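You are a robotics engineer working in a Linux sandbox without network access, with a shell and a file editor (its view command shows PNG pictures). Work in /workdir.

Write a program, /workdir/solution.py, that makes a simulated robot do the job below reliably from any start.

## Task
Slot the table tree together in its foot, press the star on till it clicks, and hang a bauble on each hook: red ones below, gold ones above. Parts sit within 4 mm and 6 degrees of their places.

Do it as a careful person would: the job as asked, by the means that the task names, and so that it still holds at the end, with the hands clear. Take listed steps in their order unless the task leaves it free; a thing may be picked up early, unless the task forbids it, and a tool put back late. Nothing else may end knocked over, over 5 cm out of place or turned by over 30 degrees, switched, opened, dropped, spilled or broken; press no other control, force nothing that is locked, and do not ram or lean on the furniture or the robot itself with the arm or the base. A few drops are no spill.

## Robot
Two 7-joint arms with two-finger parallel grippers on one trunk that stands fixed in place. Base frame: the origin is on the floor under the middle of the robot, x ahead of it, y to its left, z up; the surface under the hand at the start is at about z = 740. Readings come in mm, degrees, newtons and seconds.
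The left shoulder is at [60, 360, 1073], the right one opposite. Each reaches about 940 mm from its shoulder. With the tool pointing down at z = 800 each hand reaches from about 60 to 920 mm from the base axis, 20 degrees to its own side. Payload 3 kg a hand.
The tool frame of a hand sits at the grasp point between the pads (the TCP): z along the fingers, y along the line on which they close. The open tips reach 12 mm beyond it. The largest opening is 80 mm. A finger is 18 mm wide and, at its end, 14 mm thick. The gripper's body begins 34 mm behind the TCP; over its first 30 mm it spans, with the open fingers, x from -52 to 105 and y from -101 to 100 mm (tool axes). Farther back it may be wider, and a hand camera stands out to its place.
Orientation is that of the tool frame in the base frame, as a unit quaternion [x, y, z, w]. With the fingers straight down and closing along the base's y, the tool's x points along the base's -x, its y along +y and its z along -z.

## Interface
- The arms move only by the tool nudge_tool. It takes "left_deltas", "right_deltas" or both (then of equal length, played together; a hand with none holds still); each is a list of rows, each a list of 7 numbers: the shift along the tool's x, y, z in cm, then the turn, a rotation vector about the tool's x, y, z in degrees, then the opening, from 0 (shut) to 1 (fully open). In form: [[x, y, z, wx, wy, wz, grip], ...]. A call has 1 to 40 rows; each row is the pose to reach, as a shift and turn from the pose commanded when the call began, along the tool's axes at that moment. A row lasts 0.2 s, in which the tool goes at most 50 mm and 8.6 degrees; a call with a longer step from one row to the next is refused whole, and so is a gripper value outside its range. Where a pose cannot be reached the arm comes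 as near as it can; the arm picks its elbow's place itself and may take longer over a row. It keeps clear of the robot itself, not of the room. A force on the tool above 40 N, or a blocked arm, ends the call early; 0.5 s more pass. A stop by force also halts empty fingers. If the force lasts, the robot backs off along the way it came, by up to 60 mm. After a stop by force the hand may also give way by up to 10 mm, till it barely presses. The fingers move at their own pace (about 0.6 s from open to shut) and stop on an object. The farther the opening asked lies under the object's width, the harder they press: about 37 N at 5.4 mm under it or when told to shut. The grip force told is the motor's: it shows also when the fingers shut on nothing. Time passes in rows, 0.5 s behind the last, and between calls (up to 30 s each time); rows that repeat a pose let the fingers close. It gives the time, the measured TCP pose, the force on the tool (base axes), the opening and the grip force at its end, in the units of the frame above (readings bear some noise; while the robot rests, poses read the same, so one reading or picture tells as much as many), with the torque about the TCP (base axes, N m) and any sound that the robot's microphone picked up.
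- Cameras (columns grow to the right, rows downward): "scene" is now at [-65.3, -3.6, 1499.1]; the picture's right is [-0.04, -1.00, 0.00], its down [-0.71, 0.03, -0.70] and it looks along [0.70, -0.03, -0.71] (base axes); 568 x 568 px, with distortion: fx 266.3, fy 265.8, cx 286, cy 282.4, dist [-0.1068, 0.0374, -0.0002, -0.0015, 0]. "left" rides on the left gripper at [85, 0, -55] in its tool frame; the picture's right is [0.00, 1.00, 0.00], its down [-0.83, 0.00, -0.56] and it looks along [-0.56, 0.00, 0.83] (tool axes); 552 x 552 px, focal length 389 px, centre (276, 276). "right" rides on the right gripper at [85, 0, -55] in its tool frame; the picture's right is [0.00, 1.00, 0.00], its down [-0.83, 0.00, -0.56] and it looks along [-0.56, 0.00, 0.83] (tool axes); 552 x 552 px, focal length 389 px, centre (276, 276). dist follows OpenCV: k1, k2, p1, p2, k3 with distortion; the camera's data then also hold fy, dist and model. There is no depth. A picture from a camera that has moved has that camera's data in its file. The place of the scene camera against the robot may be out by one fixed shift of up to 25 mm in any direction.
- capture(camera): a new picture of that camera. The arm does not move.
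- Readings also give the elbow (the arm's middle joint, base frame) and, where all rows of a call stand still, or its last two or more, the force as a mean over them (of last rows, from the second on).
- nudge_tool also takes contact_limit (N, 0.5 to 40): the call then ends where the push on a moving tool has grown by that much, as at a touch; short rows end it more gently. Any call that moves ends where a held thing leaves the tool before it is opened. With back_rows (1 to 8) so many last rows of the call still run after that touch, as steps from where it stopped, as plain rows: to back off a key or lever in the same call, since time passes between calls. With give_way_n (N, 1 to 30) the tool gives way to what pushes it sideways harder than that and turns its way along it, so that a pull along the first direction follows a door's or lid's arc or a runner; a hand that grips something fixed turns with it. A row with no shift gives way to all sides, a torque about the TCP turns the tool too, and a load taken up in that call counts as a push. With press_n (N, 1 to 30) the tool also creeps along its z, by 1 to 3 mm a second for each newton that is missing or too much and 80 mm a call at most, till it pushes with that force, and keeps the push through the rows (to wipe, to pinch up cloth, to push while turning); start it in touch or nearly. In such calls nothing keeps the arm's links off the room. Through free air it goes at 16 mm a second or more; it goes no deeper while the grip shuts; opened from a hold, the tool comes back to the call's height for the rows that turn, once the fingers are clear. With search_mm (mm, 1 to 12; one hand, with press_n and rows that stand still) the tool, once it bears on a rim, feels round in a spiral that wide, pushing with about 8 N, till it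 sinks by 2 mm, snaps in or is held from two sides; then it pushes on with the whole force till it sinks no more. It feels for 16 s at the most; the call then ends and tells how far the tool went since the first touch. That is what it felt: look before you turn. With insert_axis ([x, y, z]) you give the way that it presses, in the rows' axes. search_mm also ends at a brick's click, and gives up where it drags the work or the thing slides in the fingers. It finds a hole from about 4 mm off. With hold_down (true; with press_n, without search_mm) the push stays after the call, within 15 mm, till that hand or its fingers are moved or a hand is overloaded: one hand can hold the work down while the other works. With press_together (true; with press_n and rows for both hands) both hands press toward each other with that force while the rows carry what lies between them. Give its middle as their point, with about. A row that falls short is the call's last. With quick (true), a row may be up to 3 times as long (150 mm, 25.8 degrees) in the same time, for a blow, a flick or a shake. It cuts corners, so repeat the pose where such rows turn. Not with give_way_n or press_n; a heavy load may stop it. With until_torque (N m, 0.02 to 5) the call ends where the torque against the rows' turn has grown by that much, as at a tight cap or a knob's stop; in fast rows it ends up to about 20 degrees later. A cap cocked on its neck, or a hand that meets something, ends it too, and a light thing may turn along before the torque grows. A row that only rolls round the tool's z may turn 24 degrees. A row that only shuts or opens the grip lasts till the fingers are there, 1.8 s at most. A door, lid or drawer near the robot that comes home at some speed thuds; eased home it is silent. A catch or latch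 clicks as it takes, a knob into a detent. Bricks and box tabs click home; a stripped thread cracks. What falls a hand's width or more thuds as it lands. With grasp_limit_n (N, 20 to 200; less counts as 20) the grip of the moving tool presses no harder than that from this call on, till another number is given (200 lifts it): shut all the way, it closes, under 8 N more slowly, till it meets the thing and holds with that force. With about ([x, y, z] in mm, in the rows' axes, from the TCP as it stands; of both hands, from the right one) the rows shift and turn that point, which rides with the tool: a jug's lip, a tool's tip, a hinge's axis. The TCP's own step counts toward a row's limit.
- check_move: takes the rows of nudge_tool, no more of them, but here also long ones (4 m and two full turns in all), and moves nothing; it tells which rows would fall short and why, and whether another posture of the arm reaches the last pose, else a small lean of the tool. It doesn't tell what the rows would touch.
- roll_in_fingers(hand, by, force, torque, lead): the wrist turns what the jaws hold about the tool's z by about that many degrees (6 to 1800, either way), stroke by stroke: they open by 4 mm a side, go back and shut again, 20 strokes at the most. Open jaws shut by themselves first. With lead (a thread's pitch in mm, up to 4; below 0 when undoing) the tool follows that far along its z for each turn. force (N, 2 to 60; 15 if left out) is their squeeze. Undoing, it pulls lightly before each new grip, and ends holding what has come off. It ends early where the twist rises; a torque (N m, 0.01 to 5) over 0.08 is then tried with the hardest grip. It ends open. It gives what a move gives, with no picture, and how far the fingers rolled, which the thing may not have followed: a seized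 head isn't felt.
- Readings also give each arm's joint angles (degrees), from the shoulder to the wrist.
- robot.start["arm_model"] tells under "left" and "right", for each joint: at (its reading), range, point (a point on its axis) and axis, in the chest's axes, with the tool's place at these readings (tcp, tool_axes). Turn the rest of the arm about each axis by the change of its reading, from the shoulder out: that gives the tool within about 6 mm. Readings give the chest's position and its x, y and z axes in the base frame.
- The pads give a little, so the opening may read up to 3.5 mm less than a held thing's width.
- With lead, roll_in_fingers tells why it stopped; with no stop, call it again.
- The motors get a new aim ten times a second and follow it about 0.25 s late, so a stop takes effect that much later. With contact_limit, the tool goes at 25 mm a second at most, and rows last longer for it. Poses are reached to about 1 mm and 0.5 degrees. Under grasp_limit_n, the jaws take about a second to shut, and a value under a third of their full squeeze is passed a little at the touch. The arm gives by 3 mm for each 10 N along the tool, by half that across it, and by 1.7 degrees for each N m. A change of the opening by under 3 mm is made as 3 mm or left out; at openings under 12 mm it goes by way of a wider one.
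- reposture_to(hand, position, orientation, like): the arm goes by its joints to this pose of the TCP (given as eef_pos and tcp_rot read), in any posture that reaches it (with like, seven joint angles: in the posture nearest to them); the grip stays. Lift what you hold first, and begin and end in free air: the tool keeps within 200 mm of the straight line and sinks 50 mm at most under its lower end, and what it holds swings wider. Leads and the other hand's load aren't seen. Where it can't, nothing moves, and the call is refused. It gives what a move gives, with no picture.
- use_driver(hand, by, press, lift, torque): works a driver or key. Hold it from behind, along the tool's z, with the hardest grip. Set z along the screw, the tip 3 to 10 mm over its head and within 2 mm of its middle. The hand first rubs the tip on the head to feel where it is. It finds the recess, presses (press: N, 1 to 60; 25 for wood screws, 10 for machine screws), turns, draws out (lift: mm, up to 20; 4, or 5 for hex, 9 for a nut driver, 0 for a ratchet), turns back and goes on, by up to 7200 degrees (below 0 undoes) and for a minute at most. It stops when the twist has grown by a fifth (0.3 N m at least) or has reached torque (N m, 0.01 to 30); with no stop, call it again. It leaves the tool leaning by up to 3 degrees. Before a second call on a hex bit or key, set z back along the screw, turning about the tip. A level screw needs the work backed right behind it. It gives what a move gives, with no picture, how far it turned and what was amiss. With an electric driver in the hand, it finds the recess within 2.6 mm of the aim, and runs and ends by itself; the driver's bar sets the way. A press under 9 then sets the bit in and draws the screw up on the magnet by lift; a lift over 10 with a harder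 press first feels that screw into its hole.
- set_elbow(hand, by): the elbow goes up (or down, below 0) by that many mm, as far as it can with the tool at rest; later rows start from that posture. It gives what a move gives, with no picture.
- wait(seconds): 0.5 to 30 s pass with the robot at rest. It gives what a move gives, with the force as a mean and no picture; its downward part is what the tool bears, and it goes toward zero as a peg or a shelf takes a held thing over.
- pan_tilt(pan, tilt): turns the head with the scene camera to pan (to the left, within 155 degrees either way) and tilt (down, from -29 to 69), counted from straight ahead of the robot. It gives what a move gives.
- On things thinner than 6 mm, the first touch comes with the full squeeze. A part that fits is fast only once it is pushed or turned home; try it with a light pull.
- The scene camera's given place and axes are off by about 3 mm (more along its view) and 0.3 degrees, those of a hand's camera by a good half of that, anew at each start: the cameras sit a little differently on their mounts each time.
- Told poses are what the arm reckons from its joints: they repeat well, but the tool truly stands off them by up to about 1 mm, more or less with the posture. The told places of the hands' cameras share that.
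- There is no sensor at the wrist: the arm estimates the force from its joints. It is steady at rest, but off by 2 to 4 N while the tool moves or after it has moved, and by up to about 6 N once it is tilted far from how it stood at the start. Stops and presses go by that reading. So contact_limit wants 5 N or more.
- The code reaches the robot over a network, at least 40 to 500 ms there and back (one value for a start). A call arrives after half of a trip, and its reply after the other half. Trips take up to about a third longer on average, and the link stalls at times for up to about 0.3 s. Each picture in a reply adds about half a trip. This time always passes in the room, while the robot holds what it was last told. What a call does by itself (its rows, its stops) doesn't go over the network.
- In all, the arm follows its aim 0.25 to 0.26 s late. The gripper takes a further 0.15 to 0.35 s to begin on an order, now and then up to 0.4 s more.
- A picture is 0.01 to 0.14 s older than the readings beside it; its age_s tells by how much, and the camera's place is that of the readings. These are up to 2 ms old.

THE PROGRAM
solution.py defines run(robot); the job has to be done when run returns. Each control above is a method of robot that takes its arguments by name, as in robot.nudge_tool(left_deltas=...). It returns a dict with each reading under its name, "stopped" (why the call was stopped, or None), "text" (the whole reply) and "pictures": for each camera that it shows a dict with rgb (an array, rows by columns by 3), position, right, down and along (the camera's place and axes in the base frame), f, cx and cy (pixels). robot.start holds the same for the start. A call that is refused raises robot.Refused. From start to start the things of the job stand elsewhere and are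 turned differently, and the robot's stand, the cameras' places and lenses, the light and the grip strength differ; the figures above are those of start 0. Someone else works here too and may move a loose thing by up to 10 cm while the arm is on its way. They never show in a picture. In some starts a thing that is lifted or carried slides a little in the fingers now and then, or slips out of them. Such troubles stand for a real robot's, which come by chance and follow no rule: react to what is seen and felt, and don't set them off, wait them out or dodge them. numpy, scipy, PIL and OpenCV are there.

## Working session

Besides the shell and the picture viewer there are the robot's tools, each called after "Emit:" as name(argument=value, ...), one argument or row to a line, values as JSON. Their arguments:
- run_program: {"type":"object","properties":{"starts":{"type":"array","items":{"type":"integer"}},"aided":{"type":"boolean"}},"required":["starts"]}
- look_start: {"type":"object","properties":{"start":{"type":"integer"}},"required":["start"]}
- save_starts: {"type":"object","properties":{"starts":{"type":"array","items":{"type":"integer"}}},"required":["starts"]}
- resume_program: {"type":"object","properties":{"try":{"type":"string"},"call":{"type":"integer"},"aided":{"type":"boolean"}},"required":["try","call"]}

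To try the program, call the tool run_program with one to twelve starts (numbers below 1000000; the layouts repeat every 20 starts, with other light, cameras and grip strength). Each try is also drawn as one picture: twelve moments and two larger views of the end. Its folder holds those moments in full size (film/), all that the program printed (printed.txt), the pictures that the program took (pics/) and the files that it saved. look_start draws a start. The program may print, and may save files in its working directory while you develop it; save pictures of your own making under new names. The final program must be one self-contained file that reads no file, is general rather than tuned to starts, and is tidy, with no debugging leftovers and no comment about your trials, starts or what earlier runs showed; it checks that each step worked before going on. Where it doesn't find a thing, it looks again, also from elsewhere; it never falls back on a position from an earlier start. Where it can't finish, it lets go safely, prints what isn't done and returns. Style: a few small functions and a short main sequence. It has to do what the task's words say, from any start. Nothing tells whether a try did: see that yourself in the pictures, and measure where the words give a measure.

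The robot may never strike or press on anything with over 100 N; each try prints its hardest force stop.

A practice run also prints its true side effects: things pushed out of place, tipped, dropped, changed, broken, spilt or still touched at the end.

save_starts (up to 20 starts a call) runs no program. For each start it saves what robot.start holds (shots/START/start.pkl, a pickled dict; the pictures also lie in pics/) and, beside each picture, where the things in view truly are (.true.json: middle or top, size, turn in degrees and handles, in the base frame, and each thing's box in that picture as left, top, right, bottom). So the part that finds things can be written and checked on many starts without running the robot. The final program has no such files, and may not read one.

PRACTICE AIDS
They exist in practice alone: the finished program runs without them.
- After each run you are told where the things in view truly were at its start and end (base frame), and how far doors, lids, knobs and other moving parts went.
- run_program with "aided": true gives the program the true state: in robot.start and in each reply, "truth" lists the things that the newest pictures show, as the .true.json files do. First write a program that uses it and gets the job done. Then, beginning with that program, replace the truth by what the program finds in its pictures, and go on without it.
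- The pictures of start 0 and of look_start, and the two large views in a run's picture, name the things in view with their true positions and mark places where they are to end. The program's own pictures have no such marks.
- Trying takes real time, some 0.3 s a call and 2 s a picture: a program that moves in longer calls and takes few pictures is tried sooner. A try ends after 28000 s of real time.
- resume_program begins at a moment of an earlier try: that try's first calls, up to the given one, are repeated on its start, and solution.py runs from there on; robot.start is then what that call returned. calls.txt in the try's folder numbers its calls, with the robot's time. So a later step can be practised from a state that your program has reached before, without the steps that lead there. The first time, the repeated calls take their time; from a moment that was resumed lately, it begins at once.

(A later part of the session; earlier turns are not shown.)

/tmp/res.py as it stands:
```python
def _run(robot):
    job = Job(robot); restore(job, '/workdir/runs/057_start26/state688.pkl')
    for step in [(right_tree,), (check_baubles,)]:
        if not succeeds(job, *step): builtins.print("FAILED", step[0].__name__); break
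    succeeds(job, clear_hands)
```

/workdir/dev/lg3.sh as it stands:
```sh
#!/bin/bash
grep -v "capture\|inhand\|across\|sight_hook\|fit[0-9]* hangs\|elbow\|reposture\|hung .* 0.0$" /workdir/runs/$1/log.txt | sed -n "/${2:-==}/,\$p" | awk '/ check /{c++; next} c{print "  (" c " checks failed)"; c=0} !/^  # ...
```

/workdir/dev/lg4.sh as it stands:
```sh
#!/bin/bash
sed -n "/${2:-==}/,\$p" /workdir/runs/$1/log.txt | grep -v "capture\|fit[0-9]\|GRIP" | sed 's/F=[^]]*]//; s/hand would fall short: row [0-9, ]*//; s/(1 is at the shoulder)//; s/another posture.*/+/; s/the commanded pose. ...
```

```bash
cd /workdir && cat src/g_baubles.py src/h_main.py; cat build.py
```

```text
# ---------------------------------------------------------------- hanging the baubles

RING_GRASP = tool(BALL_DROP * Z, 0, 40) @ pose(-6 * Z)
BALL_LEANS = range(-40, 21, 10)
SIDES = {'far': (FOUR, 180), 'left': (TWO, 0), 'near': (FOUR, 0)}
HOOKS = list(itertools.product(SIDES, NOTCH))


def side_pose(tree, side):
    """The frame of the half that bears this side's hooks, with x toward them."""
    half, turn = SIDES[side]
    return tree[half] @ pose(turn=turn * Z)


def on_hook(side, colour, out=0, up=0):
    """The pose of a bauble that hangs in its notch, or so far out from there and above."""
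    return side @ pose(NOTCH[colour] + (out, 0, up + 0.4 - RING_HOLE - BALL_DROP), 180 * Z)


def loose_baubles(job, colour):
    """The baubles on the board or near it, and if none of them has this colour, those where one turns up."""
    def spot(view):
        return next((T for kind, T in spot_baubles([view], job.hanging()) if kind == colour), None)

    baubles = spot_baubles(two_views(job.right, place_of(job.board), 320), job.hanging())
    if colour not in dict(baubles):
        baubles.append((colour, seek(job.right, spot, [], colour + ' bauble')[0]))
    return baubles


def move_tree(job, angle, by=0 * X):
    """Takes the tree by the star, sets it upright, slides it by so much and turns it as far as the wrist allows."""
    arm, star = job.right, job.tree[TWO] @ job.star
    star = upright(place_of(star), yaw_of(star))
    way = (place_of(job.tree[FOUR]) + by - place_of(star)) * (1, 1, 0)
    for stroke, lean in itertools.product((angle, angle / 2, angle / 4), (0, 15, 30)):
        grasps = [tool(38 * Z, flip, lean) for flip in (0, 180)]
        grasp = min(grasps, key=lambda grasp: abs(wrap(arm.roll(star @ grasp) + stroke / 2)))
        shares = np.linspace(0, 1, 2 + int(max(abs(stroke) / 5, np.linalg.norm(way) / 4)))
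        arc = [shifted(star, share * way) @ pose(turn=share * stroke * Z) @ grasp for share in shares]
        if arm.can_reach(*arc):
            arm.take(star, STAR_MODEL, grasp, 32, 8, then=arc)
            start = arm.pose
            try:
                arm.move(*arc[1:])
            finally:
                job.tree = job.after_move(bearing(arm.pose[:3, 1]) - bearing(start[:3, 1]), by).tree
                arm.let_go(32)
            job.tree = find_tree(arm, job.tree)
            return
    raise Trouble('the star is out of reach')


def tree_moves(job):
    """Turns and slides that leave the tree near its place, within reach and clear of other things: the least first."""
    now, others = place_of(job.tree[FOUR]), Relief(job.low_things()[1:])
    places = [place_of(job.foot) + far * heading(way) for far in (20, 38) for way in range(0, 360, 45)]
    places = [p for p in places if others.below(p + 1.8 * DISC) > 0
              and job.right.slack(tool(p + (TREE_TOP + 38) * Z, job.right.facing(pose(p)), 0)) > 20]
    return [(angle, p - now) for p in [now, *places] for angle in (0, 15, -15, 30, -30, 45, -45, 60, -60)]


def bring_round(job, side):
    """Turns the tree till the hand gets at this side's hooks, past wall and loose baubles. Tells how many times."""
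    def room(T):
        hands = [on_hook(T, colour, out) @ RING_GRASP for colour in NOTCH for out in (0, 20, 40)]
        return min(min(relief.room(H, 32), job.right.wall_gap(H), job.right.slack(H) - 10) for H in hands)

    ahead, relief = job.right.facing(job.tree[FOUR]) + 180, Relief(job.low_things())
    for turns in range(4):
        now = side_pose(job.tree, side)
        if abs(wrap(yaw_of(now) - ahead)) < 45 and room(now) > 3:
            return turns
        liked = job.foot_yaw if side == 'near' else ahead
        ways = [ahead + turn for turn in range(-40, 41, 5)]
        way = min(ways, key=lambda way: (-min(room(upright(place_of(now), way)), 12), abs(wrap(way - liked))))
        move_tree(job, wrap(way - yaw_of(now) - 60) + 60)
    raise Trouble('the tree does not come round')


def ring_toward_hand(job, bauble):
    """The bauble's pose with the side of its ring toward the hand that the hand gets at, if there is one."""
    T = bauble @ pose(turn=180 * round(wrap(30 - yaw_of(bauble)) / 180) * Z)
    sides = [T, T @ pose(turn=180 * Z)] if tilt_of(T) > 15 else [T]
    return next((T for T in sides if job.right.fits(job.relief(bauble), T @ RING_GRASP, 34)), None)


def ball_grip(centre, yaw, lean):
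    return tool(centre, yaw, lean) @ pose(-6 * Z)


def ball_grasps(bauble, board):
    """Grasps round a bauble's ball, each with its lean, and an opening that lets the fingers past the ring."""
    for yaw, lean, aside in itertools.product(yaw_of(board) + np.arange(0, 360, 15), BALL_LEANS, (0, 4, -4)):
        grasp = inverse(bauble) @ ball_grip(place_of(bauble) + aside * heading(yaw), yaw, lean)
        x, y, z = carry(inverse(grasp) @ RING_PLACE, RING.bulk).T
        jut = np.max(np.abs(y) * (np.abs(x) < 13) * (z < 14))
        yield grasp, lean, np.clip(2 * jut + 18, 2 * BALL_RADIUS + 16, 80)


def stand_bauble(job, colour, bauble):
    """Sets a bauble in a free seat, as nearly upright as the hand can, or first moves the tree out of its way."""
    def ways_in(relief):
        return sum(job.right.fits(relief, bauble @ grasp, opening) for grasp, _, opening in grasps)

    def bother(grasp, lean, opening, end):
        tilt, off_centre = tilt_of(ball_grip(0 * Z, 0, end) @ inverse(grasp)), np.linalg.norm(carry(grasp, 6 * Z))
        twist = abs(wrap(bearing((bauble @ grasp)[:3, 1]) - job.right.facing(bauble) - 100))
        return tilt + np.hypot(lean, end) / 5 + 10 * (opening + off_centre) + max(twist - 100, 0)

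    def plan(grasp, _, opening, end):
        turns = (ball_grip(0 * Z, way, end) @ inverse(grasp) for way in range(0, 360, 30))
        return grasp, opening, (shifted(T, seat - place_of(T)) for T in turns for seat in seats)

    grasps, relief = list(ball_grasps(bauble, job.board)), job.relief(bauble)
    if not ways_in(relief):
        move = max(tree_moves(job), key=lambda move: min(ways_in(job.after_move(*move).relief(bauble)), 6))
        if move[0] or move[1].any():
            return move_tree(job, *move)
    seats = carry(job.board, np.vstack(list(SEATS.values())) + (SEAT_HEIGHT + 2) * Z)
    seats = [seat for seat in seats if relief.below(seat + DISC / 2) > 0]
    moves = sorted(((*way_in, end) for way_in in grasps for end in BALL_LEANS), key=lambda move: bother(*move))
    stand_up(job, relief, bauble, bauble_model(colour), 2 * BALL_RADIUS, itertools.starmap(plan, moves))


def take_bauble(job, side, colour):
    """Brings this side of the tree round, and lifts the bauble of this colour that the hand gets at best."""
    def bother(bauble):
        free, standing = ring_toward_hand(job, bauble) is not None, tilt_of(bauble) < 15
        return not free, standing != free, place_of(bauble) @ heading(30)

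    arm = job.right
    for _ in range(8):
        job.loose = loose_baubles(job, colour)
        chosen = min((T for kind, T in job.loose if kind == colour), key=bother)
        job.loose = [(kind, T) for kind, T in job.loose if T is not chosen]
        if ring_toward_hand(job, chosen) is not None:
            bring_round(job, side)
        height = LOW_Z if apart(chosen, job.board)[0] < 100 else None
        seen = spot_baubles(two_views(arm, carry(chosen, 8 * Z), 180, height), job.hanging())
        seen = sorted((T for kind, T in seen if kind == colour), key=lambda T: apart(T, chosen))
        require(seen and apart(seen[0], chosen)[0] < 50, 'the bauble is no longer where it was seen')
        bauble = ring_toward_hand(job, seen[0])
        if bauble is None:
            stand_bauble(job, colour, seen[0])
        elif not bring_round(job, side):
            arm.take(bauble, bauble_model(colour), RING_GRASP, 34, 20, height)
            return arm.lift()
    raise Trouble('the bauble does not stay standing')


def sight_hook(job, side, colour):
    """Looks how the held bauble lies in the fingers, and whether the tree still stands where it did."""
    arm, view = job.right, job.right.look(at_load=True)
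    require(arm.held is not None, 'the bauble has left the hand')
    seen, share, _ = fit([view], bauble_model(colour), arm.pose @ arm.held, (1, 1, 3, 3, 3, 0), 5)
    require(share > 0.25, 'the bauble does not show in the hand')
    arm.held = inverse(arm.pose) @ seen
    view.hide_thing(arm.load, seen)
    along, across = (FOUR, TWO) if SIDES[side][0] is FOUR else (TWO, FOUR)
    half, share, _ = fit([view], model(across), job.tree[across], (2, 2, 2, 0, 0, 0), 5,
                         [(along, job.tree[along])], FOOT_Z + 18)
    return share > 0.3 and apart(half, job.tree[across])[0] < 3.5


def thread_bauble(job, side, colour):
    """Passes the held bauble's ring over the tip of its hook, lowers it into the notch and lets it go."""
    def grip(out, up):
        return on_hook(side_pose(job.tree, side), colour, out, up) @ inverse(arm.held)

    arm = job.right
    out, _, up = NOTCH['gold'] + (55, 0, 15) - NOTCH[colour]
    arm.travel(grip(out, up), LOW_Z, then=[grip(18, 6.5), grip(0, 6.5), grip(0, 0), grip(70, 30)])
    require(sight_hook(job, side, colour), 'the tree has moved')
    arm.move(grip(18, 6.5), step=10)
    try:
        arm.move(grip(0, 6.5), step=4, stay=1)
        arm.move(grip(0, 0.5), step=2, stay=1)
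    finally:
        arm.let_go(32, away=70 * side_pose(job.tree, side)[:3, 0] + 30 * Z)


def hangs(view, tree, side, colour):
    """Whether this view shows a ball of this colour under its hook on this side."""
    place = on_hook(side_pose(tree, side), colour)
    seen, share, _ = fit([view], model(BALLS[colour]), place, (2, 3, 2, 0, 0, 0), 5, tree.items())
    return share > 0.22 and apart(seen, place)[0] < 8


def hang_bauble(job, side, colour):
    """Hangs a bauble of this colour on its hook on this side of the tree, unless one hangs there."""
    arm = job.right
    arm.put_back()
    job.tree = find_tree(arm, job.tree)
    if not hangs(arm.look(), job.tree, side, colour):
        take_bauble(job, side, colour)
        thread_bauble(job, side, colour)
        require(hangs(arm.look(), job.tree, side, colour), 'the bauble does not hang on its hook')
    job.hung.append((side, colour))


def right_tree(job):
    """Sets the tree upright if it leans in its slots."""
    def leans():
        return max(map(tilt_of, job.tree.values())) > 1.2

    job.right.put_back()
    job.tree = find_tree(job.right, job.tree)
    if leans():
        move_tree(job, 0)
        require(not leans(), 'the tree still leans')


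def check_baubles(job):
    """Looks from the other side which hooks bear their baubles."""
    clear_hands(job)
    yaw = yaw_of(side_pose(job.tree, 'left')) + 180
    views = [job.left.look_at(carry(job.tree[FOUR], 80 * Z), 320, yaw + aside, 30) for aside in (-15, 15)]
    job.left.park()
    job.hung = [hook for hook in HOOKS if any(hangs(view, job.tree, *hook) for view in views)]


# ---------------------------------------------------------------- the job

TRIES = 6


class Job:
    """The two arms and what is known of the things on the table."""

    def __init__(self, robot):
        self.robot, self.left, self.right = robot, Arm(robot, 'left', self.relief), Arm(robot, 'right', self.relief)
        self.foot = self.foot_yaw = self.rack = self.rack_home = self.board = self.star = None
        self.near, self.tree, self.lifted, self.loose, self.hung = {}, {}, [], [], []
        self.upset = False

    def standing(self):
        """Poses of the halves in the foot, or before that of the one that waits in the rack."""
        return self.tree or ({} if self.rack is None else {TWO: self.rack @ IN_RACK[TWO]})

    def bare(self):
        return [hook for hook in HOOKS if hook not in self.hung]

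    def hanging(self):
        return [(colour, on_hook(side_pose(self.tree, side), colour)) for side, colour in self.hung]

    def low_things(self, but=None):
        """Sets of points round the foot, the rack, the board and the loose baubles but the one at this pose."""
        blocks = [(self.tree.get(FOUR, self.foot), FOOT_BLOCK), (self.rack, RACK_BLOCK),
                  (self.board, BOARD_BLOCK), (self.board, BOARD_PEG)]
        things = [carry(upright(place_of(T), yaw_of(T)), block) for T, block in blocks if T is not None]
        return things + [points for colour, T in self.loose if but is None or apart(T, but)[0] > 20
                         for points in bulk_of(bauble_model(colour), T)]

    def relief(self, but=None):
        things = self.low_things(but)
        for half, T in self.standing().items():
            things += rim_of(half, T)
        for colour, T in self.hanging():
            things += bulk_of(bauble_model(colour), T)
        return Relief(things if self.star is None else things + bulk_of(STAR_MODEL, self.tree[TWO] @ self.star))

    def after_move(self, angle, by):
        """The job as it stands once the tree has turned by this angle and slid by so much."""
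        later = copy.copy(self)
        later.tree = {half: shifted(turned(T, angle, place_of(self.tree[FOUR])), by) for half, T in self.tree.items()}
        return later

    def set_foot(self, foot):
        """Takes the slot for the four-hook half that lies most nearly along the wall, with x toward the robot."""
        self.foot_yaw = 225 + wrap(yaw_of(foot) - 225, 90)
        self.foot = upright(place_of(foot), self.foot_yaw)


def survey(job):
    """Sees roughly where things are, and calibrates both hand cameras on the foot."""
    clear_hands(job)
    scene = View(job.robot.capture(camera='scene')['pictures']['scene'])
    foot, _ = spot_foot(scene)
    greens = sorted(blobs(scene, 'green', RACK_Z + 105), key=lambda blob: -blob[1])
    reds = [p for p, area in blobs(scene, 'red', BALL_Z) if area < 1500 and p @ WALL < WALL_LIMIT[1][0]]
    job.near = {'foot': [] if foot is None else [place_of(foot)], 'rack': [p - 105 * Z for p, _ in greens[:1]],
                'board': [np.median(reds, axis=0)] if reds else []}
    job.near['foot'] = [place_of(find_foot(job.right, job.near['foot']))]
    job.board, job.loose = find_board(job.right, job.near['board'])
    job.right.park()
    job.set_foot(find_foot(job.left, job.near['foot']))


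def draw_back(job):
    """Takes both hands out of the work after a step has gone wrong."""
    reply = job.robot.wait(seconds=1)
    busy = [arm for arm in (job.left, job.right) if not arm.parked()]
    for arm in sorted(busy, key=lambda arm: arm.held is not None):
        arm.read(reply)
        if arm.held is None:
            arm.jaws(max(arm.opening, 34))
            if arm.push(arm.pose @ pose(-30 * Z), step=15):
                arm.push(shifted(arm.pose, -30 * WALL), step=15)
        arm.park()
    for arm in busy:
        arm.untwist()
        arm.park()


def succeeds(job, step, *details):
    """Carries out a step, afresh each time that it goes wrong. Tells whether it worked."""
    for _ in range(TRIES):
        try:
            if job.upset:
                draw_back(job)
            step(job, *details)
            job.upset = False
            return True
        except (Trouble, job.robot.Refused) as trouble:
            job.upset = True
            print(f'{step.__name__}: {trouble}')
    return False


def decorate(job):
    """Hangs a bauble on each hook and looks the tree over, in further rounds while any hook is still bare."""
    for _ in range(3):
        if job.bare():
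            for hook in job.bare():
                succeeds(job, hang_bauble, *hook)
            succeeds(job, right_tree)
            succeeds(job, check_baubles)


def clear_hands(job):
    for arm in (job.left, job.right):
        arm.put_back()
        arm.park()


def run(robot):
    job = Job(robot)
    steps = [('find the foot', survey), ('stand the four-hook half in the foot', slot_half, FOUR),
             ('slot the two-hook half in', slot_half, TWO), ('press the star on', press_star)]
    while steps and succeeds(job, *steps[0][1:]):
        steps.pop(0)
    if not steps:
        decorate(job)
    succeeds(job, clear_hands)
    left = [step[0] for step in steps] + [f'hang a {colour} bauble on the {side} side' for side, colour in job.bare()]
    print(f'Not done: {", ".join(left)}.' if left else 'The tree is done.')
import sys,glob
src='\n\n\n'.join(open(f).read().strip('\n') for f in sorted(glob.glob('/workdir/src/*.py')))+'\n'
for f in sys.argv[1:]: src+='\n'+open(f).read()
open('/workdir/solution.py','w').write(src.rstrip()+'\n')
```

```bash
cd /workdir && cp -r src src_bak8 && ls runs/080_start40 && dev/lg3.sh 080_start40 "== step slot_half" | head -90
```

```text
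calls.txt
film
film.png
fit9.jpg
log.txt
pics
printed.txt
solution.py
state0.pkl
state317.pkl
state40.pkl
state85.pkl
```

```bash
cd /workdir && cat dev/main.py dev/res.sh; grep -n "== step" runs/080_start41/log.txt runs/080_start47/log.txt | cut -c1-150
```

```text
_run, _succeeds = run, succeeds
import builtins, time, pickle
_log = open('log.txt', 'w')
NAMES = {FOUR: 'four', TWO: 'two'}
def print(*a):
    builtins.print(*a, file=_log, flush=True)
    t = ' '.join(map(str, a))
    if t.split(':')[0] in ('survey', 'slot_half', 'press_star', 'hang_bauble', 'clear_hands', 'check_baubles', 'right_tree', 'Not done', 'DROP') or t.startswith('The tree'): builtins.print(t[:110])
def save(job):
    d = {k: v for k, v in job.__dict__.items() if k not in ('robot', 'left', 'right')}
    for k in ('tree', 'racked'):
        if k in d: d[k] = {NAMES[h]: T for h, T in d[k].items()}
    d['lifted'] = [NAMES[h] for h in d['lifted']]
    d['mounts'] = (job.left.mount, job.right.mount)
    pickle.dump(d, open(f'state{job.robot.n}.pkl', 'wb'))
def restore(job, path):
    d = pickle.load(open(path, 'rb'))
    job.left.mount, job.right.mount = d.pop('mounts')
    for k in ('tree', 'racked'):
        if d.get(k) is not None: d[k] = {FOUR if h in ('four', True) else TWO: T for h, T in d[k].items()}
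    d['lifted'] = [FOUR if h == 'four' else TWO for h in d.get('lifted', [])]
    job.__dict__.update({k: v for k, v in d.items() if v is not None})
    for arm in (job.left, job.right): arm.opening = 80 if arm.width > 60 else 34
def succeeds(job, step, *d):
    print(f'== {step.__name__} {[NAMES.get(x, x) for x in d]} call {job.robot.n} t {job.robot.t}')
    save(job); job.robot.step = step.__name__
    return _succeeds(job, step, *d)
def run(robot):
    robot = Spy(robot); robot.verbose = True
    _run(robot)
#!/bin/bash
# res.sh RUN N 'steps python list' [extra files]
cat > /tmp/res.py <<EOT
def _run(robot):
    job = Job(robot); restore(job, '/workdir/runs/$1/state$2.pkl')
    for step in $3:
        if not succeeds(job, *step): builtins.print("FAILED", step[0].__name__); break
    succeeds(job, clear_hands)
EOT
cd /workdir; python build.py dev/log.py dev/main.py /tmp/res.py "${@:4}"
```

```bash
cd /workdir && dev/lg3.sh 080_start40 "== slot_half ..two" | head -90
```

```text
== slot_half ['two'] call 85 t 125.1
 fit_halves 0.85 two [797 277 743] yaw -131 tilt [ 0. -0]
 fit_halves 0.73 two [797 277 743] yaw 48 tilt [-0. 0]
 fit_halves 0.14 two [819 291 741] yaw 41 tilt [1 0]
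 fit_halves 0.18 two [809 284 740] yaw -134 tilt [-1. -1.]
 fit_halves 0.85 two [797 277 743] yaw -131 tilt [ 0 -0]
 fit_halves 0.19 two [811 266 744] yaw 29 tilt [-1 -0]
 fit8 take green n=1 share=0.72 [797 277 743. ] yaw -131 tilt [ 0. -0]
 #101 GRIP left w=5 t=145 p=[785, 263, 918]
 #105 t=153 l 28 p=[652, 75, 1148] w=0 heard: thud | stopped in row 21 (left hand): the held thing left the tool; 
slot_half: stopped in row 21 (left hand): the held thing left the tool; 
 tree 0.86 [727 -43 746] -163.3
 spot_anyhow 0.73 [627 79. 758] yaw 174 tilt [-91 7]
 tree 0.84 [729 -47 746] -163.8
 tree 0.78 [729 -47 746] -163.8
 spot_anyhow 0.70 [627 79 758] yaw 174 tilt [-91 7]
 fit9 take green n=1 share=0.43 [627 79 758] yaw 174 tilt [-91 7]
 #135 GRIP right w=6 t=208 p=[551, 16, 755]
 fit10 note_slip green n=1 share=0.67 [ 446 -30 1078] yaw -18 tilt [-76 -41]
 slip right [-0. 0. 0.] [-0. 0 -0. ]
 #149 GRIP left w=5 t=248 p=[501, 141, 1108]
 fit11 note_slip green n=1 share=0.93 [630 8 966. ] yaw 150 tilt [ 0 -1]
 slip left [0. 0. 0.] [ 0. 0 -0. ]
 tree 0.94 [729 -48 745] -163.3
 #168 t=296 l 18 {'contact_limit': 7} p=[725, -34, 1024] w=5 touch
 #170 t=300 l 19 {'contact_limit': 7} p=[725, -35, 1024] w=5 touch
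 #172 t=304 l 18 {'contact_limit': 7} p=[726, -34, 1024] w=5 touch
 #174 t=308 l 18 {'contact_limit': 7} p=[725, -32, 1024] w=5 touch
 #176 t=311 l 18 {'contact_limit': 7} p=[727, -37, 1024] w=5 touch
 #178 t=315 l 18 {'contact_limit': 7} p=[724, -34, 1024] w=5 touch
 #180 t=319 l 18 {'contact_limit': 7} p=[728, -35, 1024] w=5 touch
 #182 t=323 l 17 {'contact_limit': 7} p=[725, -30, 1024] w=5 touch
 #184 t=327 l 19 {'contact_limit': 7} p=[727, -37, 1024] w=5 touch
slot_half: the half does not find its slot
 fit12 note_slip green n=1 share=0.94 [633 5 967] yaw 150 tilt [ 0 -0]
 slip left [-0. 0. 0.] [0. 0 0. ]
 tree 0.08 [728 -44 745] -164.1
 tree 0.06 [728 -46 745] -164.1
 tree 0.04 [628 31 743] -74.8
slot_half: the tree does not show clearly
 fit13 note_slip green n=1 share=0.93 [631 5 966] yaw 149 tilt [-0. -1.]
 slip left [ 0. -0. 0.] [0. 0 0. ]
 tree 0.06 [728 -44 745] -164.6
 tree 0.06 [728 -45 745] -164.1
 tree 0.04 [627 32 744] -74.4
slot_half: the tree does not show clearly
 fit14 note_slip green n=1 share=0.94 [632 7 963] yaw 150 tilt [-0 -1]
 slip left [-0. -0. -0.] [ 0. 0. -0.]
 tree 0.10 [728 -44 745] -164.2
 tree 0.06 [728 -45 745] -164.2
 tree 0.05 [628 32 742. ] -74.7
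slot_half: the tree does not show clearly
 fit15 note_slip green n=1 share=0.94 [635. 7 964] yaw 150 tilt [-0 -1]
 slip left [-0. 0. -0.] [-0. 0 0. ]
 tree 0.10 [728 -44 745] -164.1
 tree 0.05 [728 -45. 745] -164.1
 tree 0.04 [628 32 742] -74.5
slot_half: the tree does not show clearly
== clear_hands [] call 317 t 550.2
 #330 t=580 l 22 {'contact_limit': 6} p=[589, 39, 924] w=5 touch
Not done: slot the two-hook half in, press the star on, hang a red bauble on the far side, hang a gold bauble on the far side, hang a red bauble on th
```

View /workdir/runs/080_start40/film.png

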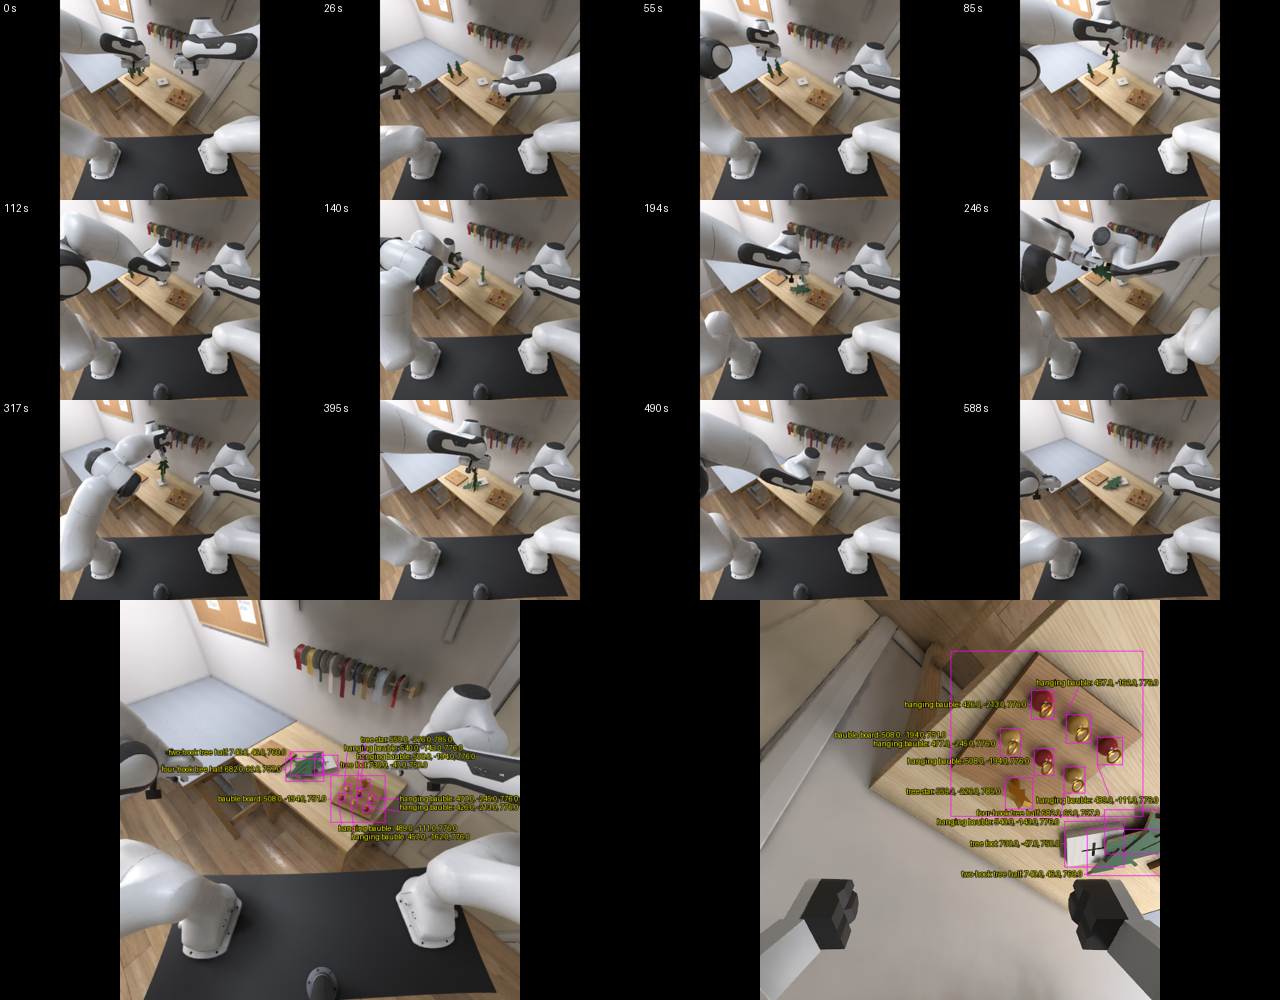

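```bash
cd /workdir && grep -n "#1[6-9][0-9] " runs/080_start40/log.txt | grep -v capture | sed 's/the commanded pose.*//; s/stopped in row.*asked.*/touch/' | cut -c1-200 | head -40; ls runs/080_start40/film runs/080_start40/pics | head -80 | tr '\n' ' '
```

```text
149:  #161 t=277.3 r 12  p=[369.5, -309.9, 1050.0] F=[0.4, -2.3, -0.6] w=79.9 q=[19, -50, -9, 167, -11, 54, 18] 
154:  #164 t=283.1 l 15  p=[693.0, -3.2, 1153.8] F=[0.9, -0.9, -1.7] w=5.0 q=[62, 35, -51, 72, 41, 77, -63] 
155:  #165 t=286.2 l 12 {'contact_limit': 15} p=[725.8, -34.2, 1131.2] F=[1.2, 0.2, -0.7] w=5.0 q=[54, 45, -48, 57, 46, 81, -60] 
156:  #166 t=290.4 l 18 {'contact_limit': 7} p=[726.4, -35.2, 1105.5] F=[2.5, -0.2, -1.3] w=5.0 q=[55, 45, -48, 61, 46, 77, -62] 
157:  #167 t=294.3 l 16 {'contact_limit': 15} p=[725.8, -35.2, 1030.9] F=[0.3, 0.6, -1.5] w=5.0 q=[58, 47, -47, 70, 48, 68, -65] 
158:  #168 t=296.7 l 18 {'contact_limit': 7} p=[725.6, -34.3, 1024.4] F=[0.8, 0.5, 1.6] w=5.0 q=[58, 47, -46, 71, 48, 68, -66] touch
159:  #169 t=297.9 l 3 {'contact_limit': 15} p=[724.8, -34.2, 1031.3] F=[2.3, 0.6, -1.1] w=5.0 q=[58, 47, -46, 71, 48, 68, -66] 
160:  #170 t=300.4 l 19 {'contact_limit': 7} p=[725.5, -35.2, 1024.5] F=[4.3, 0.1, 0.7] w=5.0 q=[58, 47, -46, 71, 48, 68, -66] touch
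161:  #171 t=301.7 l 3 {'contact_limit': 15} p=[726.2, -34.0, 1030.9] F=[2.7, 0.0, -1.2] w=5.0 q=[57, 47, -46, 70, 47, 68, -66] 
162:  #172 t=304.2 l 18 {'contact_limit': 7} p=[726.8, -34.8, 1024.5] F=[2.1, -1.2, 0.7] w=5.0 q=[57, 47, -45, 70, 48, 68, -66] touch
163:  #173 t=305.5 l 3 {'contact_limit': 15} p=[725.4, -32.1, 1030.9] F=[0.8, 0.0, -1.8] w=5.0 q=[57, 46, -46, 71, 47, 68, -66] 
164:  #174 t=308.0 l 18 {'contact_limit': 7} p=[725.5, -32.7, 1024.5] F=[1.9, 2.2, -1.2] w=5.0 q=[57, 46, -45, 72, 47, 67, -66] touch
165:  #175 t=309.2 l 3 {'contact_limit': 15} p=[726.6, -36.8, 1030.3] F=[2.5, -0.1, -1.9] w=5.0 q=[57, 47, -45, 69, 47, 69, -65] 
166:  #176 t=311.7 l 18 {'contact_limit': 7} p=[727.8, -37.7, 1024.8] F=[1.4, 2.3, 0.8] w=5.0 q=[56, 48, -44, 69, 47, 68, -65] touch
167:  #177 t=312.9 l 3 {'contact_limit': 15} p=[723.5, -34.9, 1030.9] F=[2.3, 1.1, -0.2] w=5.0 q=[58, 46, -45, 72, 46, 67, -65] 
168:  #178 t=315.6 l 18 {'contact_limit': 7} p=[724.4, -34.3, 1024.6] F=[2.8, -0.8, 1.5] w=5.0 q=[57, 46, -44, 72, 46, 67, -65] touch
169:  #179 t=316.9 l 3 {'contact_limit': 15} p=[726.8, -34.8, 1030.4] F=[1.7, 1.7, -1.4] w=5.0 q=[56, 46, -44, 70, 46, 68, -65] 
170:  #180 t=319.5 l 18 {'contact_limit': 7} p=[728.4, -35.2, 1024.7] F=[-0.3, 0.5, 0.6] w=5.0 q=[56, 47, -44, 70, 46, 68, -65] touch
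171:  #181 t=320.8 l 3 {'contact_limit': 15} p=[724.7, -30.2, 1030.4] F=[1.4, 0.0, -0.9] w=5.0 q=[57, 45, -44, 72, 46, 67, -65] 
172:  #182 t=323.2 l 17 {'contact_limit': 7} p=[725.2, -30.6, 1024.5] F=[3.9, 1.8, 0.0] w=5.0 q=[56, 46, -43, 72, 46, 66, -65] touch
173:  #183 t=324.7 l 4 {'contact_limit': 15} p=[727.0, -38.0, 1030.8] F=[2.3, 0.2, 0.5] w=5.0 q=[56, 46, -43, 70, 45, 68, -64] 
174:  #184 t=327.3 l 19 {'contact_limit': 7} p=[727.5, -37.7, 1024.7] F=[2.6, -0.4, 1.2] w=5.0 q=[56, 46, -42, 70, 45, 67, -65] touch
176:  #187 t=334.1 l 22  p=[368.5, 429.1, 1049.4] F=[1.7, -0.5, -1.6] w=5.0 q=[29, -63, -41, 164, -41, 66, 19] 
177:  #189 t=338.3 l 17  p=[490.7, 20.6, 1082.2] F=[2.1, -0.6, -1.2] w=5.0 q=[61, 0, -23, 117, 0, 63, 18] 
178:  #190 elbow left 339.3 [61, 0, -23, 117, 0, 63, 18] None
179:  #191 elbow left 340.2 [61, 0, -23, 117, 0, 63, 18] None
180:  #192 reposture left 342.4 [61.1, -0.3, -22.8, 117.4, 0.2, 62.8, 18.5] None
181:  #194 t=346.6 l 17  p=[371.2, 430.4, 1050.1] F=[1.1, 1.4, -1.1] w=5.0 q=[27, -60, -40, 164, -39, 64, 17] 
182:  #196 t=354.2 l 34  p=[618.3, 13.6, 1148.4] F=[2.3, -0.9, -0.9] w=5.0 q=[62, 10, -32, 101, 6, 56, -2] 
183:  #198 t=357.6 r 13  p=[511.7, -204.5, 1130.6] F=[-2.7, 0.5, -1.9] w=79.9 q=[69, -47, -56, 153, -2, 19, -48] 
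runs/080_start40/film: 00_0s.png 01_26s.png 02_55s.png 03_85s.png 04_112s.png 05_140s.png 06_194s.png 07_246s.png 08_317s.png 09_395s.png 10_490s.png 11_588s.png  runs/080_start40/pics: 000_left.json 000_left.png 000_right.json 000_right.png 000_scene.json 000_scene.png 005_scene.json 005_scene.png 008_right.json 008_right.png 012_right.json 012_right.png 015_right.json 015_right.png 019_right.json 019_right.png 022_right.json 022_right.png 026_right.json 026_right.png 029_right.json 029_right.png 036_left.json 036_left.png 039_left.json 039_left.png 043_left.json 043_left.png 046_left.json 046_left.png 050_left.json 050_left.png 053_left.json 053_left.png 057_left.json 057_left.png 062_left.json 062_left.png 074_right.json 074_right.png 078_left.json 078_left.png 089_left.json 089_left.png 093_left.json 093_left.png 105_left.json 105_left.png 108_left.json 108_left.png 112_left.json 112_left.png 117_left.json 117_left.png 143_left.json 143_left.png 146_left.json 146_left.png 149_left.json 149_left.png 156_right.json 156_right.png 173_left.json 173_left.png 188_right.json 
```

```bash
cd /workdir && sed -n 140,153p runs/080_start40/log.txt | cut -c1-220; sed -n 183,200p runs/080_start40/log.txt | cut -c1-200;  grep "fit_halves.*four" runs/080_start40/log.txt | cut -c1-160 | sed -n 7,14p; ls runs/080_start40/pics | grep png | tr '\n' ' ' | cut -c 400-
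```

```text
  #149 GRIP left w=5.0 t=248.2 p=[501.5, 141.0, 1108.1]
  #149 t=248.2 l 4  p=[501.5, 141.0, 1108.1] F=[0.7, 4.3, 1.3] w=5.0 q=[81, 18, -84, 123, 75, 110, 85] 
  #150 t=250.1 r 4  p=[499.3, 26.8, 1146.6] F=[-1.2, 0.5, -0.7] w=30.2 q=[57, -6, -8, 122, -48, 49, -89] 
  #151 t=252.5 r 9  p=[415.2, 38.5, 1244.7] F=[-1.3, 0.8, -0.9] w=30.2 q=[65, -16, -5, 118, -43, 66, -91] 
  #153 t=258.5 r 26  p=[371.9, -310.4, 1050.9] F=[-0.5, 0.3, 1.0] w=30.2 q=[20, -50, -10, 166, -13, 54, 19] 
  #155 t=267.3 l 40  p=[606.4, 30.0, 1150.5] F=[2.9, 0.2, -2.9] w=5.0 q=[93, 27, -76, 95, 32, 74, -7] 
  #156 t=269.2 l 6  p=[616.0, 16.9, 1146.5] F=[0.4, 0.6, -3.1] w=5.0 q=[98, 26, -78, 100, 31, 62, -17] 
  #158 t=273.8 r 13  p=[509.0, -201.6, 1129.2] F=[-3.3, -1.2, -2.0] w=79.9 q=[70, -47, -56, 154, -5, 19, -46] 
  #159 capture {'camera': 'right'}
  #161 t=277.3 r 12  p=[369.5, -309.9, 1050.0] F=[0.4, -2.3, -0.6] w=79.9 q=[19, -50, -9, 167, -11, 54, 18] 
  fit11 note_slip green n=1 share=0.93 [630.2   8.5 966. ] yaw 150.2 tilt [ 0.4 -1.2]
  slip left [0. 0. 0.] [ 0.   0.5 -0. ]
  #162 capture {'camera': 'left'}
  fit_halves 0.94 four [729.2 -48.1 745.8] yaw -163.3 tilt [ 0.2 -0.1]
  #198 t=357.6 r 13  p=[511.7, -204.5, 1130.6] F=[-2.7, 0.5, -1.9] w=79.9 q=[69, -47, -56, 153, -2, 19, -48] 
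  #199 capture {'camera': 'right'}
  #201 t=361.1 r 12  p=[369.4, -310.1, 1050.6] F=[-0.3, 0.9, 2.1] w=79.9 q=[17, -50, -8, 166, -10, 54, 18] 
  fit12 note_slip green n=1 share=0.94 [633.2   5.7 967.7] yaw 150.1 tilt [ 0.2 -0.9]
  slip left [-0.  0.  0.] [0.  0.2 0. ]
  #202 capture {'camera': 'left'}
  fit_halves 0.08 four [728.5 -44.8 745.7] yaw -164.1 tilt [-0.3 -0.2]
  #204 t=365.6 l 11  p=[559.6, -144.6, 1011.0] F=[1.6, -0.9, -1.9] w=5.0 q=[77, 28, -33, 98, 0, 42, 47] 
  #205 capture {'camera': 'left'}
  #207 t=370.1 l 17  p=[564.3, 48.9, 1011.9] F=[0.5, 1.3, -2.3] w=5.0 q=[69, 6, -39, 127, 27, 33, -51] 
  #208 capture {'camera': 'left'}
  fit_halves 0.06 four [728.9 -46.2 745.2] yaw -164.1 tilt [-0.9 -0.1]
  #210 t=374.4 l 16  p=[587.4, -80.2, 1026.5] F=[1.7, -0.9, 0.3] w=5.0 q=[66, 30, -32, 88, 17, 66, -1] 
  #211 capture {'camera': 'left'}
  #213 t=378.8 l 16  p=[458.7, -65.4, 1011.7] F=[1.2, 1.0, -3.0] w=5.0 q=[81, 5, -32, 126, -21, 37, 65] 
  #214 capture {'camera': 'left'}
  #216 t=383.3 l 17  p=[457.0, 128.6, 1011.8] F=[3.1, 0.2, -0.3] w=5.0 q=[90, -36, -66, 151, -40, 34, -5] 
  #217 elbow left 385.0 [58, -20, -31, 153, 2, 26, -34] None
  fit_halves 0.82 four [729.2 -47.2 746.1] yaw -164.1 tilt [-2.6 -0.2]
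  fit_halves 0.86 four [727.8 -43.7 746.9] yaw -163.3 tilt [-2.6  0.5]
  fit_halves 0.84 four [729.5 -47.7 746.5] yaw -163.8 tilt [ 0.3 -0.1]
  fit_halves 0.78 four [729.2 -47.5 746.4] yaw -163.8 tilt [0.1 0. ]
  fit_halves 0.94 four [729.2 -48.1 745.8] yaw -163.3 tilt [ 0.2 -0.1]
  fit_halves 0.08 four [728.5 -44.8 745.7] yaw -164.1 tilt [-0.3 -0.2]
  fit_halves 0.06 four [728.9 -46.2 745.2] yaw -164.1 tilt [-0.9 -0.1]
  fit_halves 0.04 four [628.3  31.5 743.1] yaw -74.8 tilt [-0.9 -0.4]
g 156_right.png 173_left.png 188_right.png 191_left.png 233_right.png 236_left.png 239_left.png 242_left.png 246_left.png 249_left.png 253_left.png 269_right.png 273_left.png 276_left.png 279_left.png 282_left.png 285_left.png 289_left.png 305_right.png 308_left.png 311_left.png 314_left.png 317_left.png 321_left.png 324_left.png 340_right.png 343_left.png 346_left.png 349_left.png 352_left.png 355_left.png 359_left.png 
```

View /workdir/runs/080_start40/film/08_317s.png

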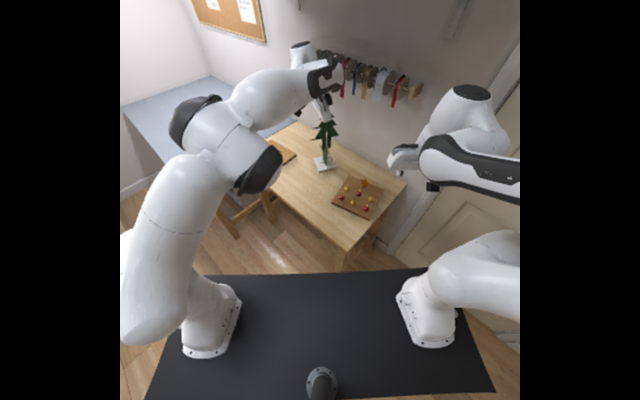

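```bash
cd /workdir && sed -n '/== right_tree/,$p' runs/080_start41/log.txt | grep -v capture | sed 's/F=[^]]*]//; s/the commanded pose.*//; s/  */ /g' | cut -c1-170 | grep -v "elbow\|reposture" | head -24; echo; sed -n '/== right_tree/,$p' runs/080_start41/log.txt | grep "take\|right_tree"; echo;  sed -n '/== right_tree/,$p' runs/080_start47/log.txt | grep  "take\|right_tree\|stopped\|fit_halves\|GRIP\|check" | sed 's/the commanded pose.*//; s/  */ /g' | cut -c1-260 | head -40
```

```text
== right_tree [] call 496 t 734.6
 #498 t=738.3 r 13 p=[605.8, -137.4, 1019.1] w=80.0 q=[-42, 9, 63, 127, 10, 33, -48] 
 #501 t=741.5 r 11 p=[516.9, 18.0, 1019.2] w=80.0 q=[-14, 9, 57, 124, -35, 40, 66] 
 fit_halves 0.78 four [699.1 15.1 745.9] yaw -143.8 tilt [2.5 0.1] two [698.7 14.4 746.8] yaw 125.5 tilt [0.1 2.9]
 #505 t=744.4 r 8 p=[693.3, 22.3, 1044.2] w=31.9 q=[2, 48, 49, 66, -34, 80, 31] 
 fit57 take gold n=1 share=0.12 [693. 22.8 946.5] yaw -5.4 tilt [0. 0.]
right_tree: it is no longer where it was seen
 #508 t=747.7 r 4 p=[693.2, 22.2, 1044.2] w=34.7 q=[2, 47, 49, 66, -34, 80, 31] 
 #509 t=748.7 r 2 p=[693.1, 22.3, 1074.0] w=34.7 q=[3, 47, 49, 62, -33, 84, 30] 
 #511 t=752.5 r 15 p=[368.6, -309.6, 1051.6] w=34.7 q=[-21, -57, 31, 165, 31, 60, -14] 
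 #513 t=755.6 r 11 p=[490.2, -19.2, 1078.4] w=34.7 q=[-54, -8, 90, 117, 9, 64, 12] 
 #518 t=763.2 r 11 p=[370.1, -309.7, 1048.9] w=34.7 q=[-1, -50, 11, 167, 10, 54, 2] 
 #520 t=767.0 r 12 p=[607.7, -138.1, 1019.2] w=80.0 q=[16, 4, 5, 126, 22, 35, -57] 
 #523 t=770.2 r 11 p=[516.6, 17.2, 1019.2] w=80.0 q=[30, 5, 12, 125, -24, 37, 59] 
 fit_halves 0.78 four [698.6 14.5 746. ] yaw -143.9 tilt [2.6 0.1] two [698.3 14. 746.9] yaw 125.5 tilt [0. 2.9]
 #527 t=773.1 r 8 p=[693.1, 21.8, 1044.5] w=31.6 q=[23, 38, 12, 67, -8, 75, 20] 
 fit58 take gold n=1 share=0.14 [692.6 22.3 946.7] yaw -5.3 tilt [0. 0.]
right_tree: it is no longer where it was seen
 #530 t=776.4 r 4 p=[693.0, 21.9, 1044.7] w=34.7 q=[23, 38, 12, 67, -8, 75, 20] 
 #531 t=777.4 r 2 p=[692.8, 22.3, 1074.6] w=34.7 q=[23, 38, 12, 63, -8, 80, 20] 
 #533 t=781.2 r 15 p=[370.8, -310.3, 1048.6] w=34.7 q=[8, -49, 2, 167, 0, 53, 9] 
 #535 t=784.4 r 11 p=[491.3, -20.7, 1080.1] w=34.7 q=[19, 0, 19, 117, 0, 63, 18] 
 #540 t=790.2 r 11 p=[369.4, -309.9, 1048.2] w=34.7 q=[8, -50, 2, 167, 1, 53, 9] 
 #542 t=794.2 r 12 p=[607.7, -137.2, 1019.5] w=80.0 q=[29, 4, -9, 126, 24, 36, -58] 

== right_tree [] call 496 t 734.6
  fit57 take gold n=1 share=0.12 [693.   22.8 946.5] yaw -5.4 tilt [0. 0.]
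right_tree: it is no longer where it was seen
  fit58 take gold n=1 share=0.14 [692.6  22.3 946.7] yaw -5.3 tilt [0. 0.]
right_tree: it is no longer where it was seen
  fit59 take gold n=1 share=0.13 [692.9  22.4 946.5] yaw -5.4 tilt [0. 0.]
right_tree: it is no longer where it was seen
  fit60 take gold n=1 share=0.15 [692.7  22.8 946.5] yaw -5.4 tilt [0. 0.]

== right_tree [] call 518 t 926.7
 #519 check right hand would fall short: row 2, 3, 4, 5, 6, 7 (row 2: joint 5, 6 at its end (1 is at the shoulder); short by 9.0 mm and 0.0 degrees; another posture of the arm reaches the last pose)
 #520 check right hand would fall short: row 2, 3, 4, 5, 6, 7, 8, 9, 10, 11, 12, 13 (row 2: joint 5, 6 at its end (1 is at the shoulder); short by 9.0 mm and 0.0 degrees; another posture of the arm reaches the la
 #521 t=929.3 r 12 p=[619.1, -120.9, 910.8] F=[0.6, -1.7, 2.2] w=79.9 q=[-3, 37, 13, 100, -128, -33, 77] the right wrist leant on something, up to 28 N | stopped in row 2 (right hand): the arm was blocked (hand on something outside); 
right_tree: stopped in row 2 (right hand): the arm was blocked (hand on something outside); 
 #524 t=934.0 r 2 p=[614.9, -123.3, 910.6] F=[-0.1, 0.4, 1.1] w=79.9 q=[-4, 36, 13, 101, -129, -33, 78] the right wrist leant on something, up to 27 N | stopped in row 2 (right hand): the arm was blocked; 
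 #526 check right hand would fall short: row 3, 4, 5, 6, 7, 8, 9, 10, 11, 12, 13, 14 (row 3: joint 5, 6 at its end (1 is at the shoulder); short by 31.0 mm and 1.0 degrees; another posture of the arm reaches the 
 #527 t=937.0 r 14 p=[592.0, -102.0, 928.2] F=[1.7, -0.1, 2.0] w=79.9 q=[-2, 32, 14, 105, -128, -32, 78] stopped in row 2 (right hand): the force on the tool passed its limit at 40 N (the readings are from after the stop); 
right_tree: stopped in row 2 (right hand): the force on the tool passed its limit at 40 N (the readings are from after the stop); 
 #530 t=941.7 r 2 p=[588.2, -102.7, 930.7] F=[0.4, -1.0, 1.4] w=79.9 q=[-2, 31, 14, 106, -127, -32, 78] the right wrist leant on something, up to 27 N | stopped in row 2 (right hand): the arm was blocked; 
 #532 check right hand would fall short: row 3, 5, 6, 7, 8, 9, 10, 11, 12, 13, 14 (row 3: joint 5, 6, 7 at its end (1 is at the shoulder); short by 9.0 mm and 0.0 degrees; another posture of the arm reaches the l
 #533 t=945.8 r 13 p=[550.3, -82.3, 997.9] F=[1.2, -0.9, 0.1] w=79.9 q=[-16, 24, 36, 108, -147, -31, 103] the right forearm leant on something, up to 58 N | hardest press of base, trunk or arm so far: 38 N | stopped in row 4 (right hand): the arm was blocked (
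right_tree: stopped in row 4 (right hand): the arm was blocked (forearm on something outside); 
 #537 check right hand would fall short: row 4, 5, 6, 7, 8, 9, 10, 11, 12 (row 4: joint 6, 7 at its end (1 is at the shoulder); short by 27.0 mm and 7.0 degrees; another posture of the arm reaches the last pose)
 #539 check right hand would fall short: row 2, 3, 4, 5, 6, 7, 8, 9, 10 (row 2: joint 5, 6 at its end (1 is at the shoulder); short by 9.0 mm and 3.0 degrees; another posture of the arm reaches the last pose)
 fit_halves 0.81 four [678.6 1.1 745.7] yaw -114.0 tilt [ 0.3 -0.1] two [678. 1.6 746.4] yaw 155.3 tilt [-0. 0.1]
== check_baubles [] call 551 t 973.9
```

```bash
cd /workdir && grep -n "==" runs/080_start47/log.txt; awk '/== hang_bauble ..near., .gold/{f=1} f' runs/080_start47/log.txt | grep -v "capture\|fit\|spot_b" | sed 's/F=[^]]*]//; s/the commanded pose.*//; s/\.[0-9]\([] ,]\)/\1/g; s/  */ /g' | cut -c1-170 | head -26; tail -3 runs/080_start47/printed.txt
```

```text
1:== survey [] call 0 t 0.0
33:== slot_half ['four'] call 40 t 60.3
150:== slot_half ['two'] call 157 t 314.6
200:== press_star [] call 207 t 410.8
244:== hang_bauble ['far', 'red'] call 244 t 475.7
297:== hang_bauble ['far', 'gold'] call 296 t 567.3
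337:== hang_bauble ['left', 'red'] call 334 t 631.7
391:== hang_bauble ['left', 'gold'] call 387 t 720.5
431:== hang_bauble ['near', 'red'] call 425 t 781.6
487:== hang_bauble ['near', 'gold'] call 480 t 869.9
527:== right_tree [] call 518 t 926.7
559:== check_baubles [] call 551 t 973.9
574:== clear_hands [] call 563 t 995.5
== hang_bauble ['near', 'gold'] call 480 t 869.9
 #482 t=873 r 10 p=[589, -154, 1017] w=79 q=[-78, -44, 86, 126, 71, 64, -86] 
 #483 elbow right 875 [-77, -14, 94, 129, 43, 42, -72] None
 #486 t=879 r 11 p=[498, 1, 1019] w=79 q=[-52, -50, 88, 127, 53, 48, 7] 
 #487 elbow right 881 [-53, -10, 94, 131, -7, 33, 47] None
 #491 t=886 r 9 p=[439, -147, 958] w=79 q=[-19, -16, 50, 149, 16, 39, 23] 
 #494 t=890 r 13 p=[477, -241, 958] w=79 q=[-10, -12, 26, 150, 12, 38, -44] 
 #497 t=895 r 10 p=[554, -105, 866] w=79 q=[0, 21, 26, 128, -21, 32, 44] 
 #500 t=899 r 11 p=[564, -123, 865] w=79 q=[-14, 24, 37, 128, -24, 32, -13] 
 #502 elbow right 902 [-41, 45, 67, 124, -58, 47, 8] None
 #504 t=905 r 9 p=[545, -133, 839] w=34 q=[-49, 51, 61, 132, -134, 18, 80] 
 #506 t=907 r 4 p=[574, -109, 828] w=34 q=[-29, 48, 41, 117, -123, -6, 60] 
 #507 t=910 r 9 {'contact_limit': 10} p=[574, -109, 793] w=34 q=[-32, 56, 44, 115, -127, -2, 58] 
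 #508 GRIP right w=18 t=912 p=[574, -108, 793]
 #508 t=912 r 4 p=[574, -108, 793] w=18 q=[-32, 56, 44, 115, -127, -2, 58] 
 #509 t=914 r 5 p=[575, -109, 853] w=18 q=[-27, 42, 38, 118, -118, -10, 59] 
 #511 t=916 r 5 p=[628, -107, 888] w=18 q=[-2, 42, 12, 96, -127, -33, 77] 
 #513 t=918 r 4 p=[642, -73, 879] w=18 q=[5, 44, 9, 90, -128, -31, 81] 
 #514 t=920 r 6 p=[650, -57, 879] w=18 q=[9, 47, 6, 85, -128, -33, 85] 
 #515 t=922 r 4 p=[650, -57, 873] w=18 q=[8, 47, 7, 86, -128, -32, 83] 
 #516 t=924 r 4 p=[650, -57, 873] w=32 q=[8, 47, 7, 86, -128, -32, 83] 
 #517 t=926 r 6 p=[621, -121, 902] w=32 q=[-4, 38, 14, 100, -128, -32, 76] 
== right_tree [] call 518 t 926.7
 #519 check right hand would fall short: row 2, 3, 4, 5, 6, 7 (row 2: joint 5, 6 at its end (1 is at the shoulder); short by 9 mm and 0 degrees; another posture of the ar
 #520 check right hand would fall short: row 2, 3, 4, 5, 6, 7, 8, 9, 10, 11, 12, 13 (row 2: joint 5, 6 at its end (1 is at the shoulder); short by 9 mm and 0 degrees; ano
 #521 t=929 r 12 p=[619, -120, 910] w=79 q=[-3, 37, 13, 100, -128, -33, 77] the right wrist leant on something, up to 28 N | stopped in row 2 (right hand): the arm was bl
right_tree: stopped in row 2 (right hand): the force on the tool passed its limit at 40 N (the readings are fr
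right_tree: stopped in row 4 (right hand): the arm was blocked (forearm on something outside); the commanded p
The tree is done.
```

```bash
cd /workdir && ls runs/080_start41/*.jpg | tail; grep -n "fit" dev/log.py | head -20
```

```text
runs/080_start41/fit47.jpg
runs/080_start41/fit49.jpg
runs/080_start41/fit52.jpg
runs/080_start41/fit54.jpg
runs/080_start41/fit56.jpg
runs/080_start41/fit57.jpg
runs/080_start41/fit58.jpg
runs/080_start41/fit59.jpg
runs/080_start41/fit60.jpg
runs/080_start41/fit64.jpg
51:_fit, _count, _quiet, _shares = fit, [0], [0], []
52:def fit(views, shapes, guess, spread, reach, covers=(), floor=TABLE_Z, **kw):
53:    T, share, mount = _fit(views, shapes, guess, spread, reach, covers, floor, **kw)
57:    print(f'  fit{_count[0]} {sys._getframe(1).f_code.co_name} {shapes[0][0].colour} n={len(views)} share={share:.2f} {show(T)}' + (f' mount {place_of(mount)} {turn_of(mount).round(2).tolist()}' if kw else ''))
58:    if share < 0.6: overlay(views, shapes, T, covers, floor, f'fit{_count[0]}')
68:fit_halves = _hush(fit_halves, lambda r: f'{r[1]:.2f} ' + ' '.join(('four ' if h is FOUR else 'two ') + show(T) for h, T in r[0].items()))
75:    fit([view], model(half), arm.pose @ arm.held, (3, 3, 3, 0, 0, 0), 4)
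```

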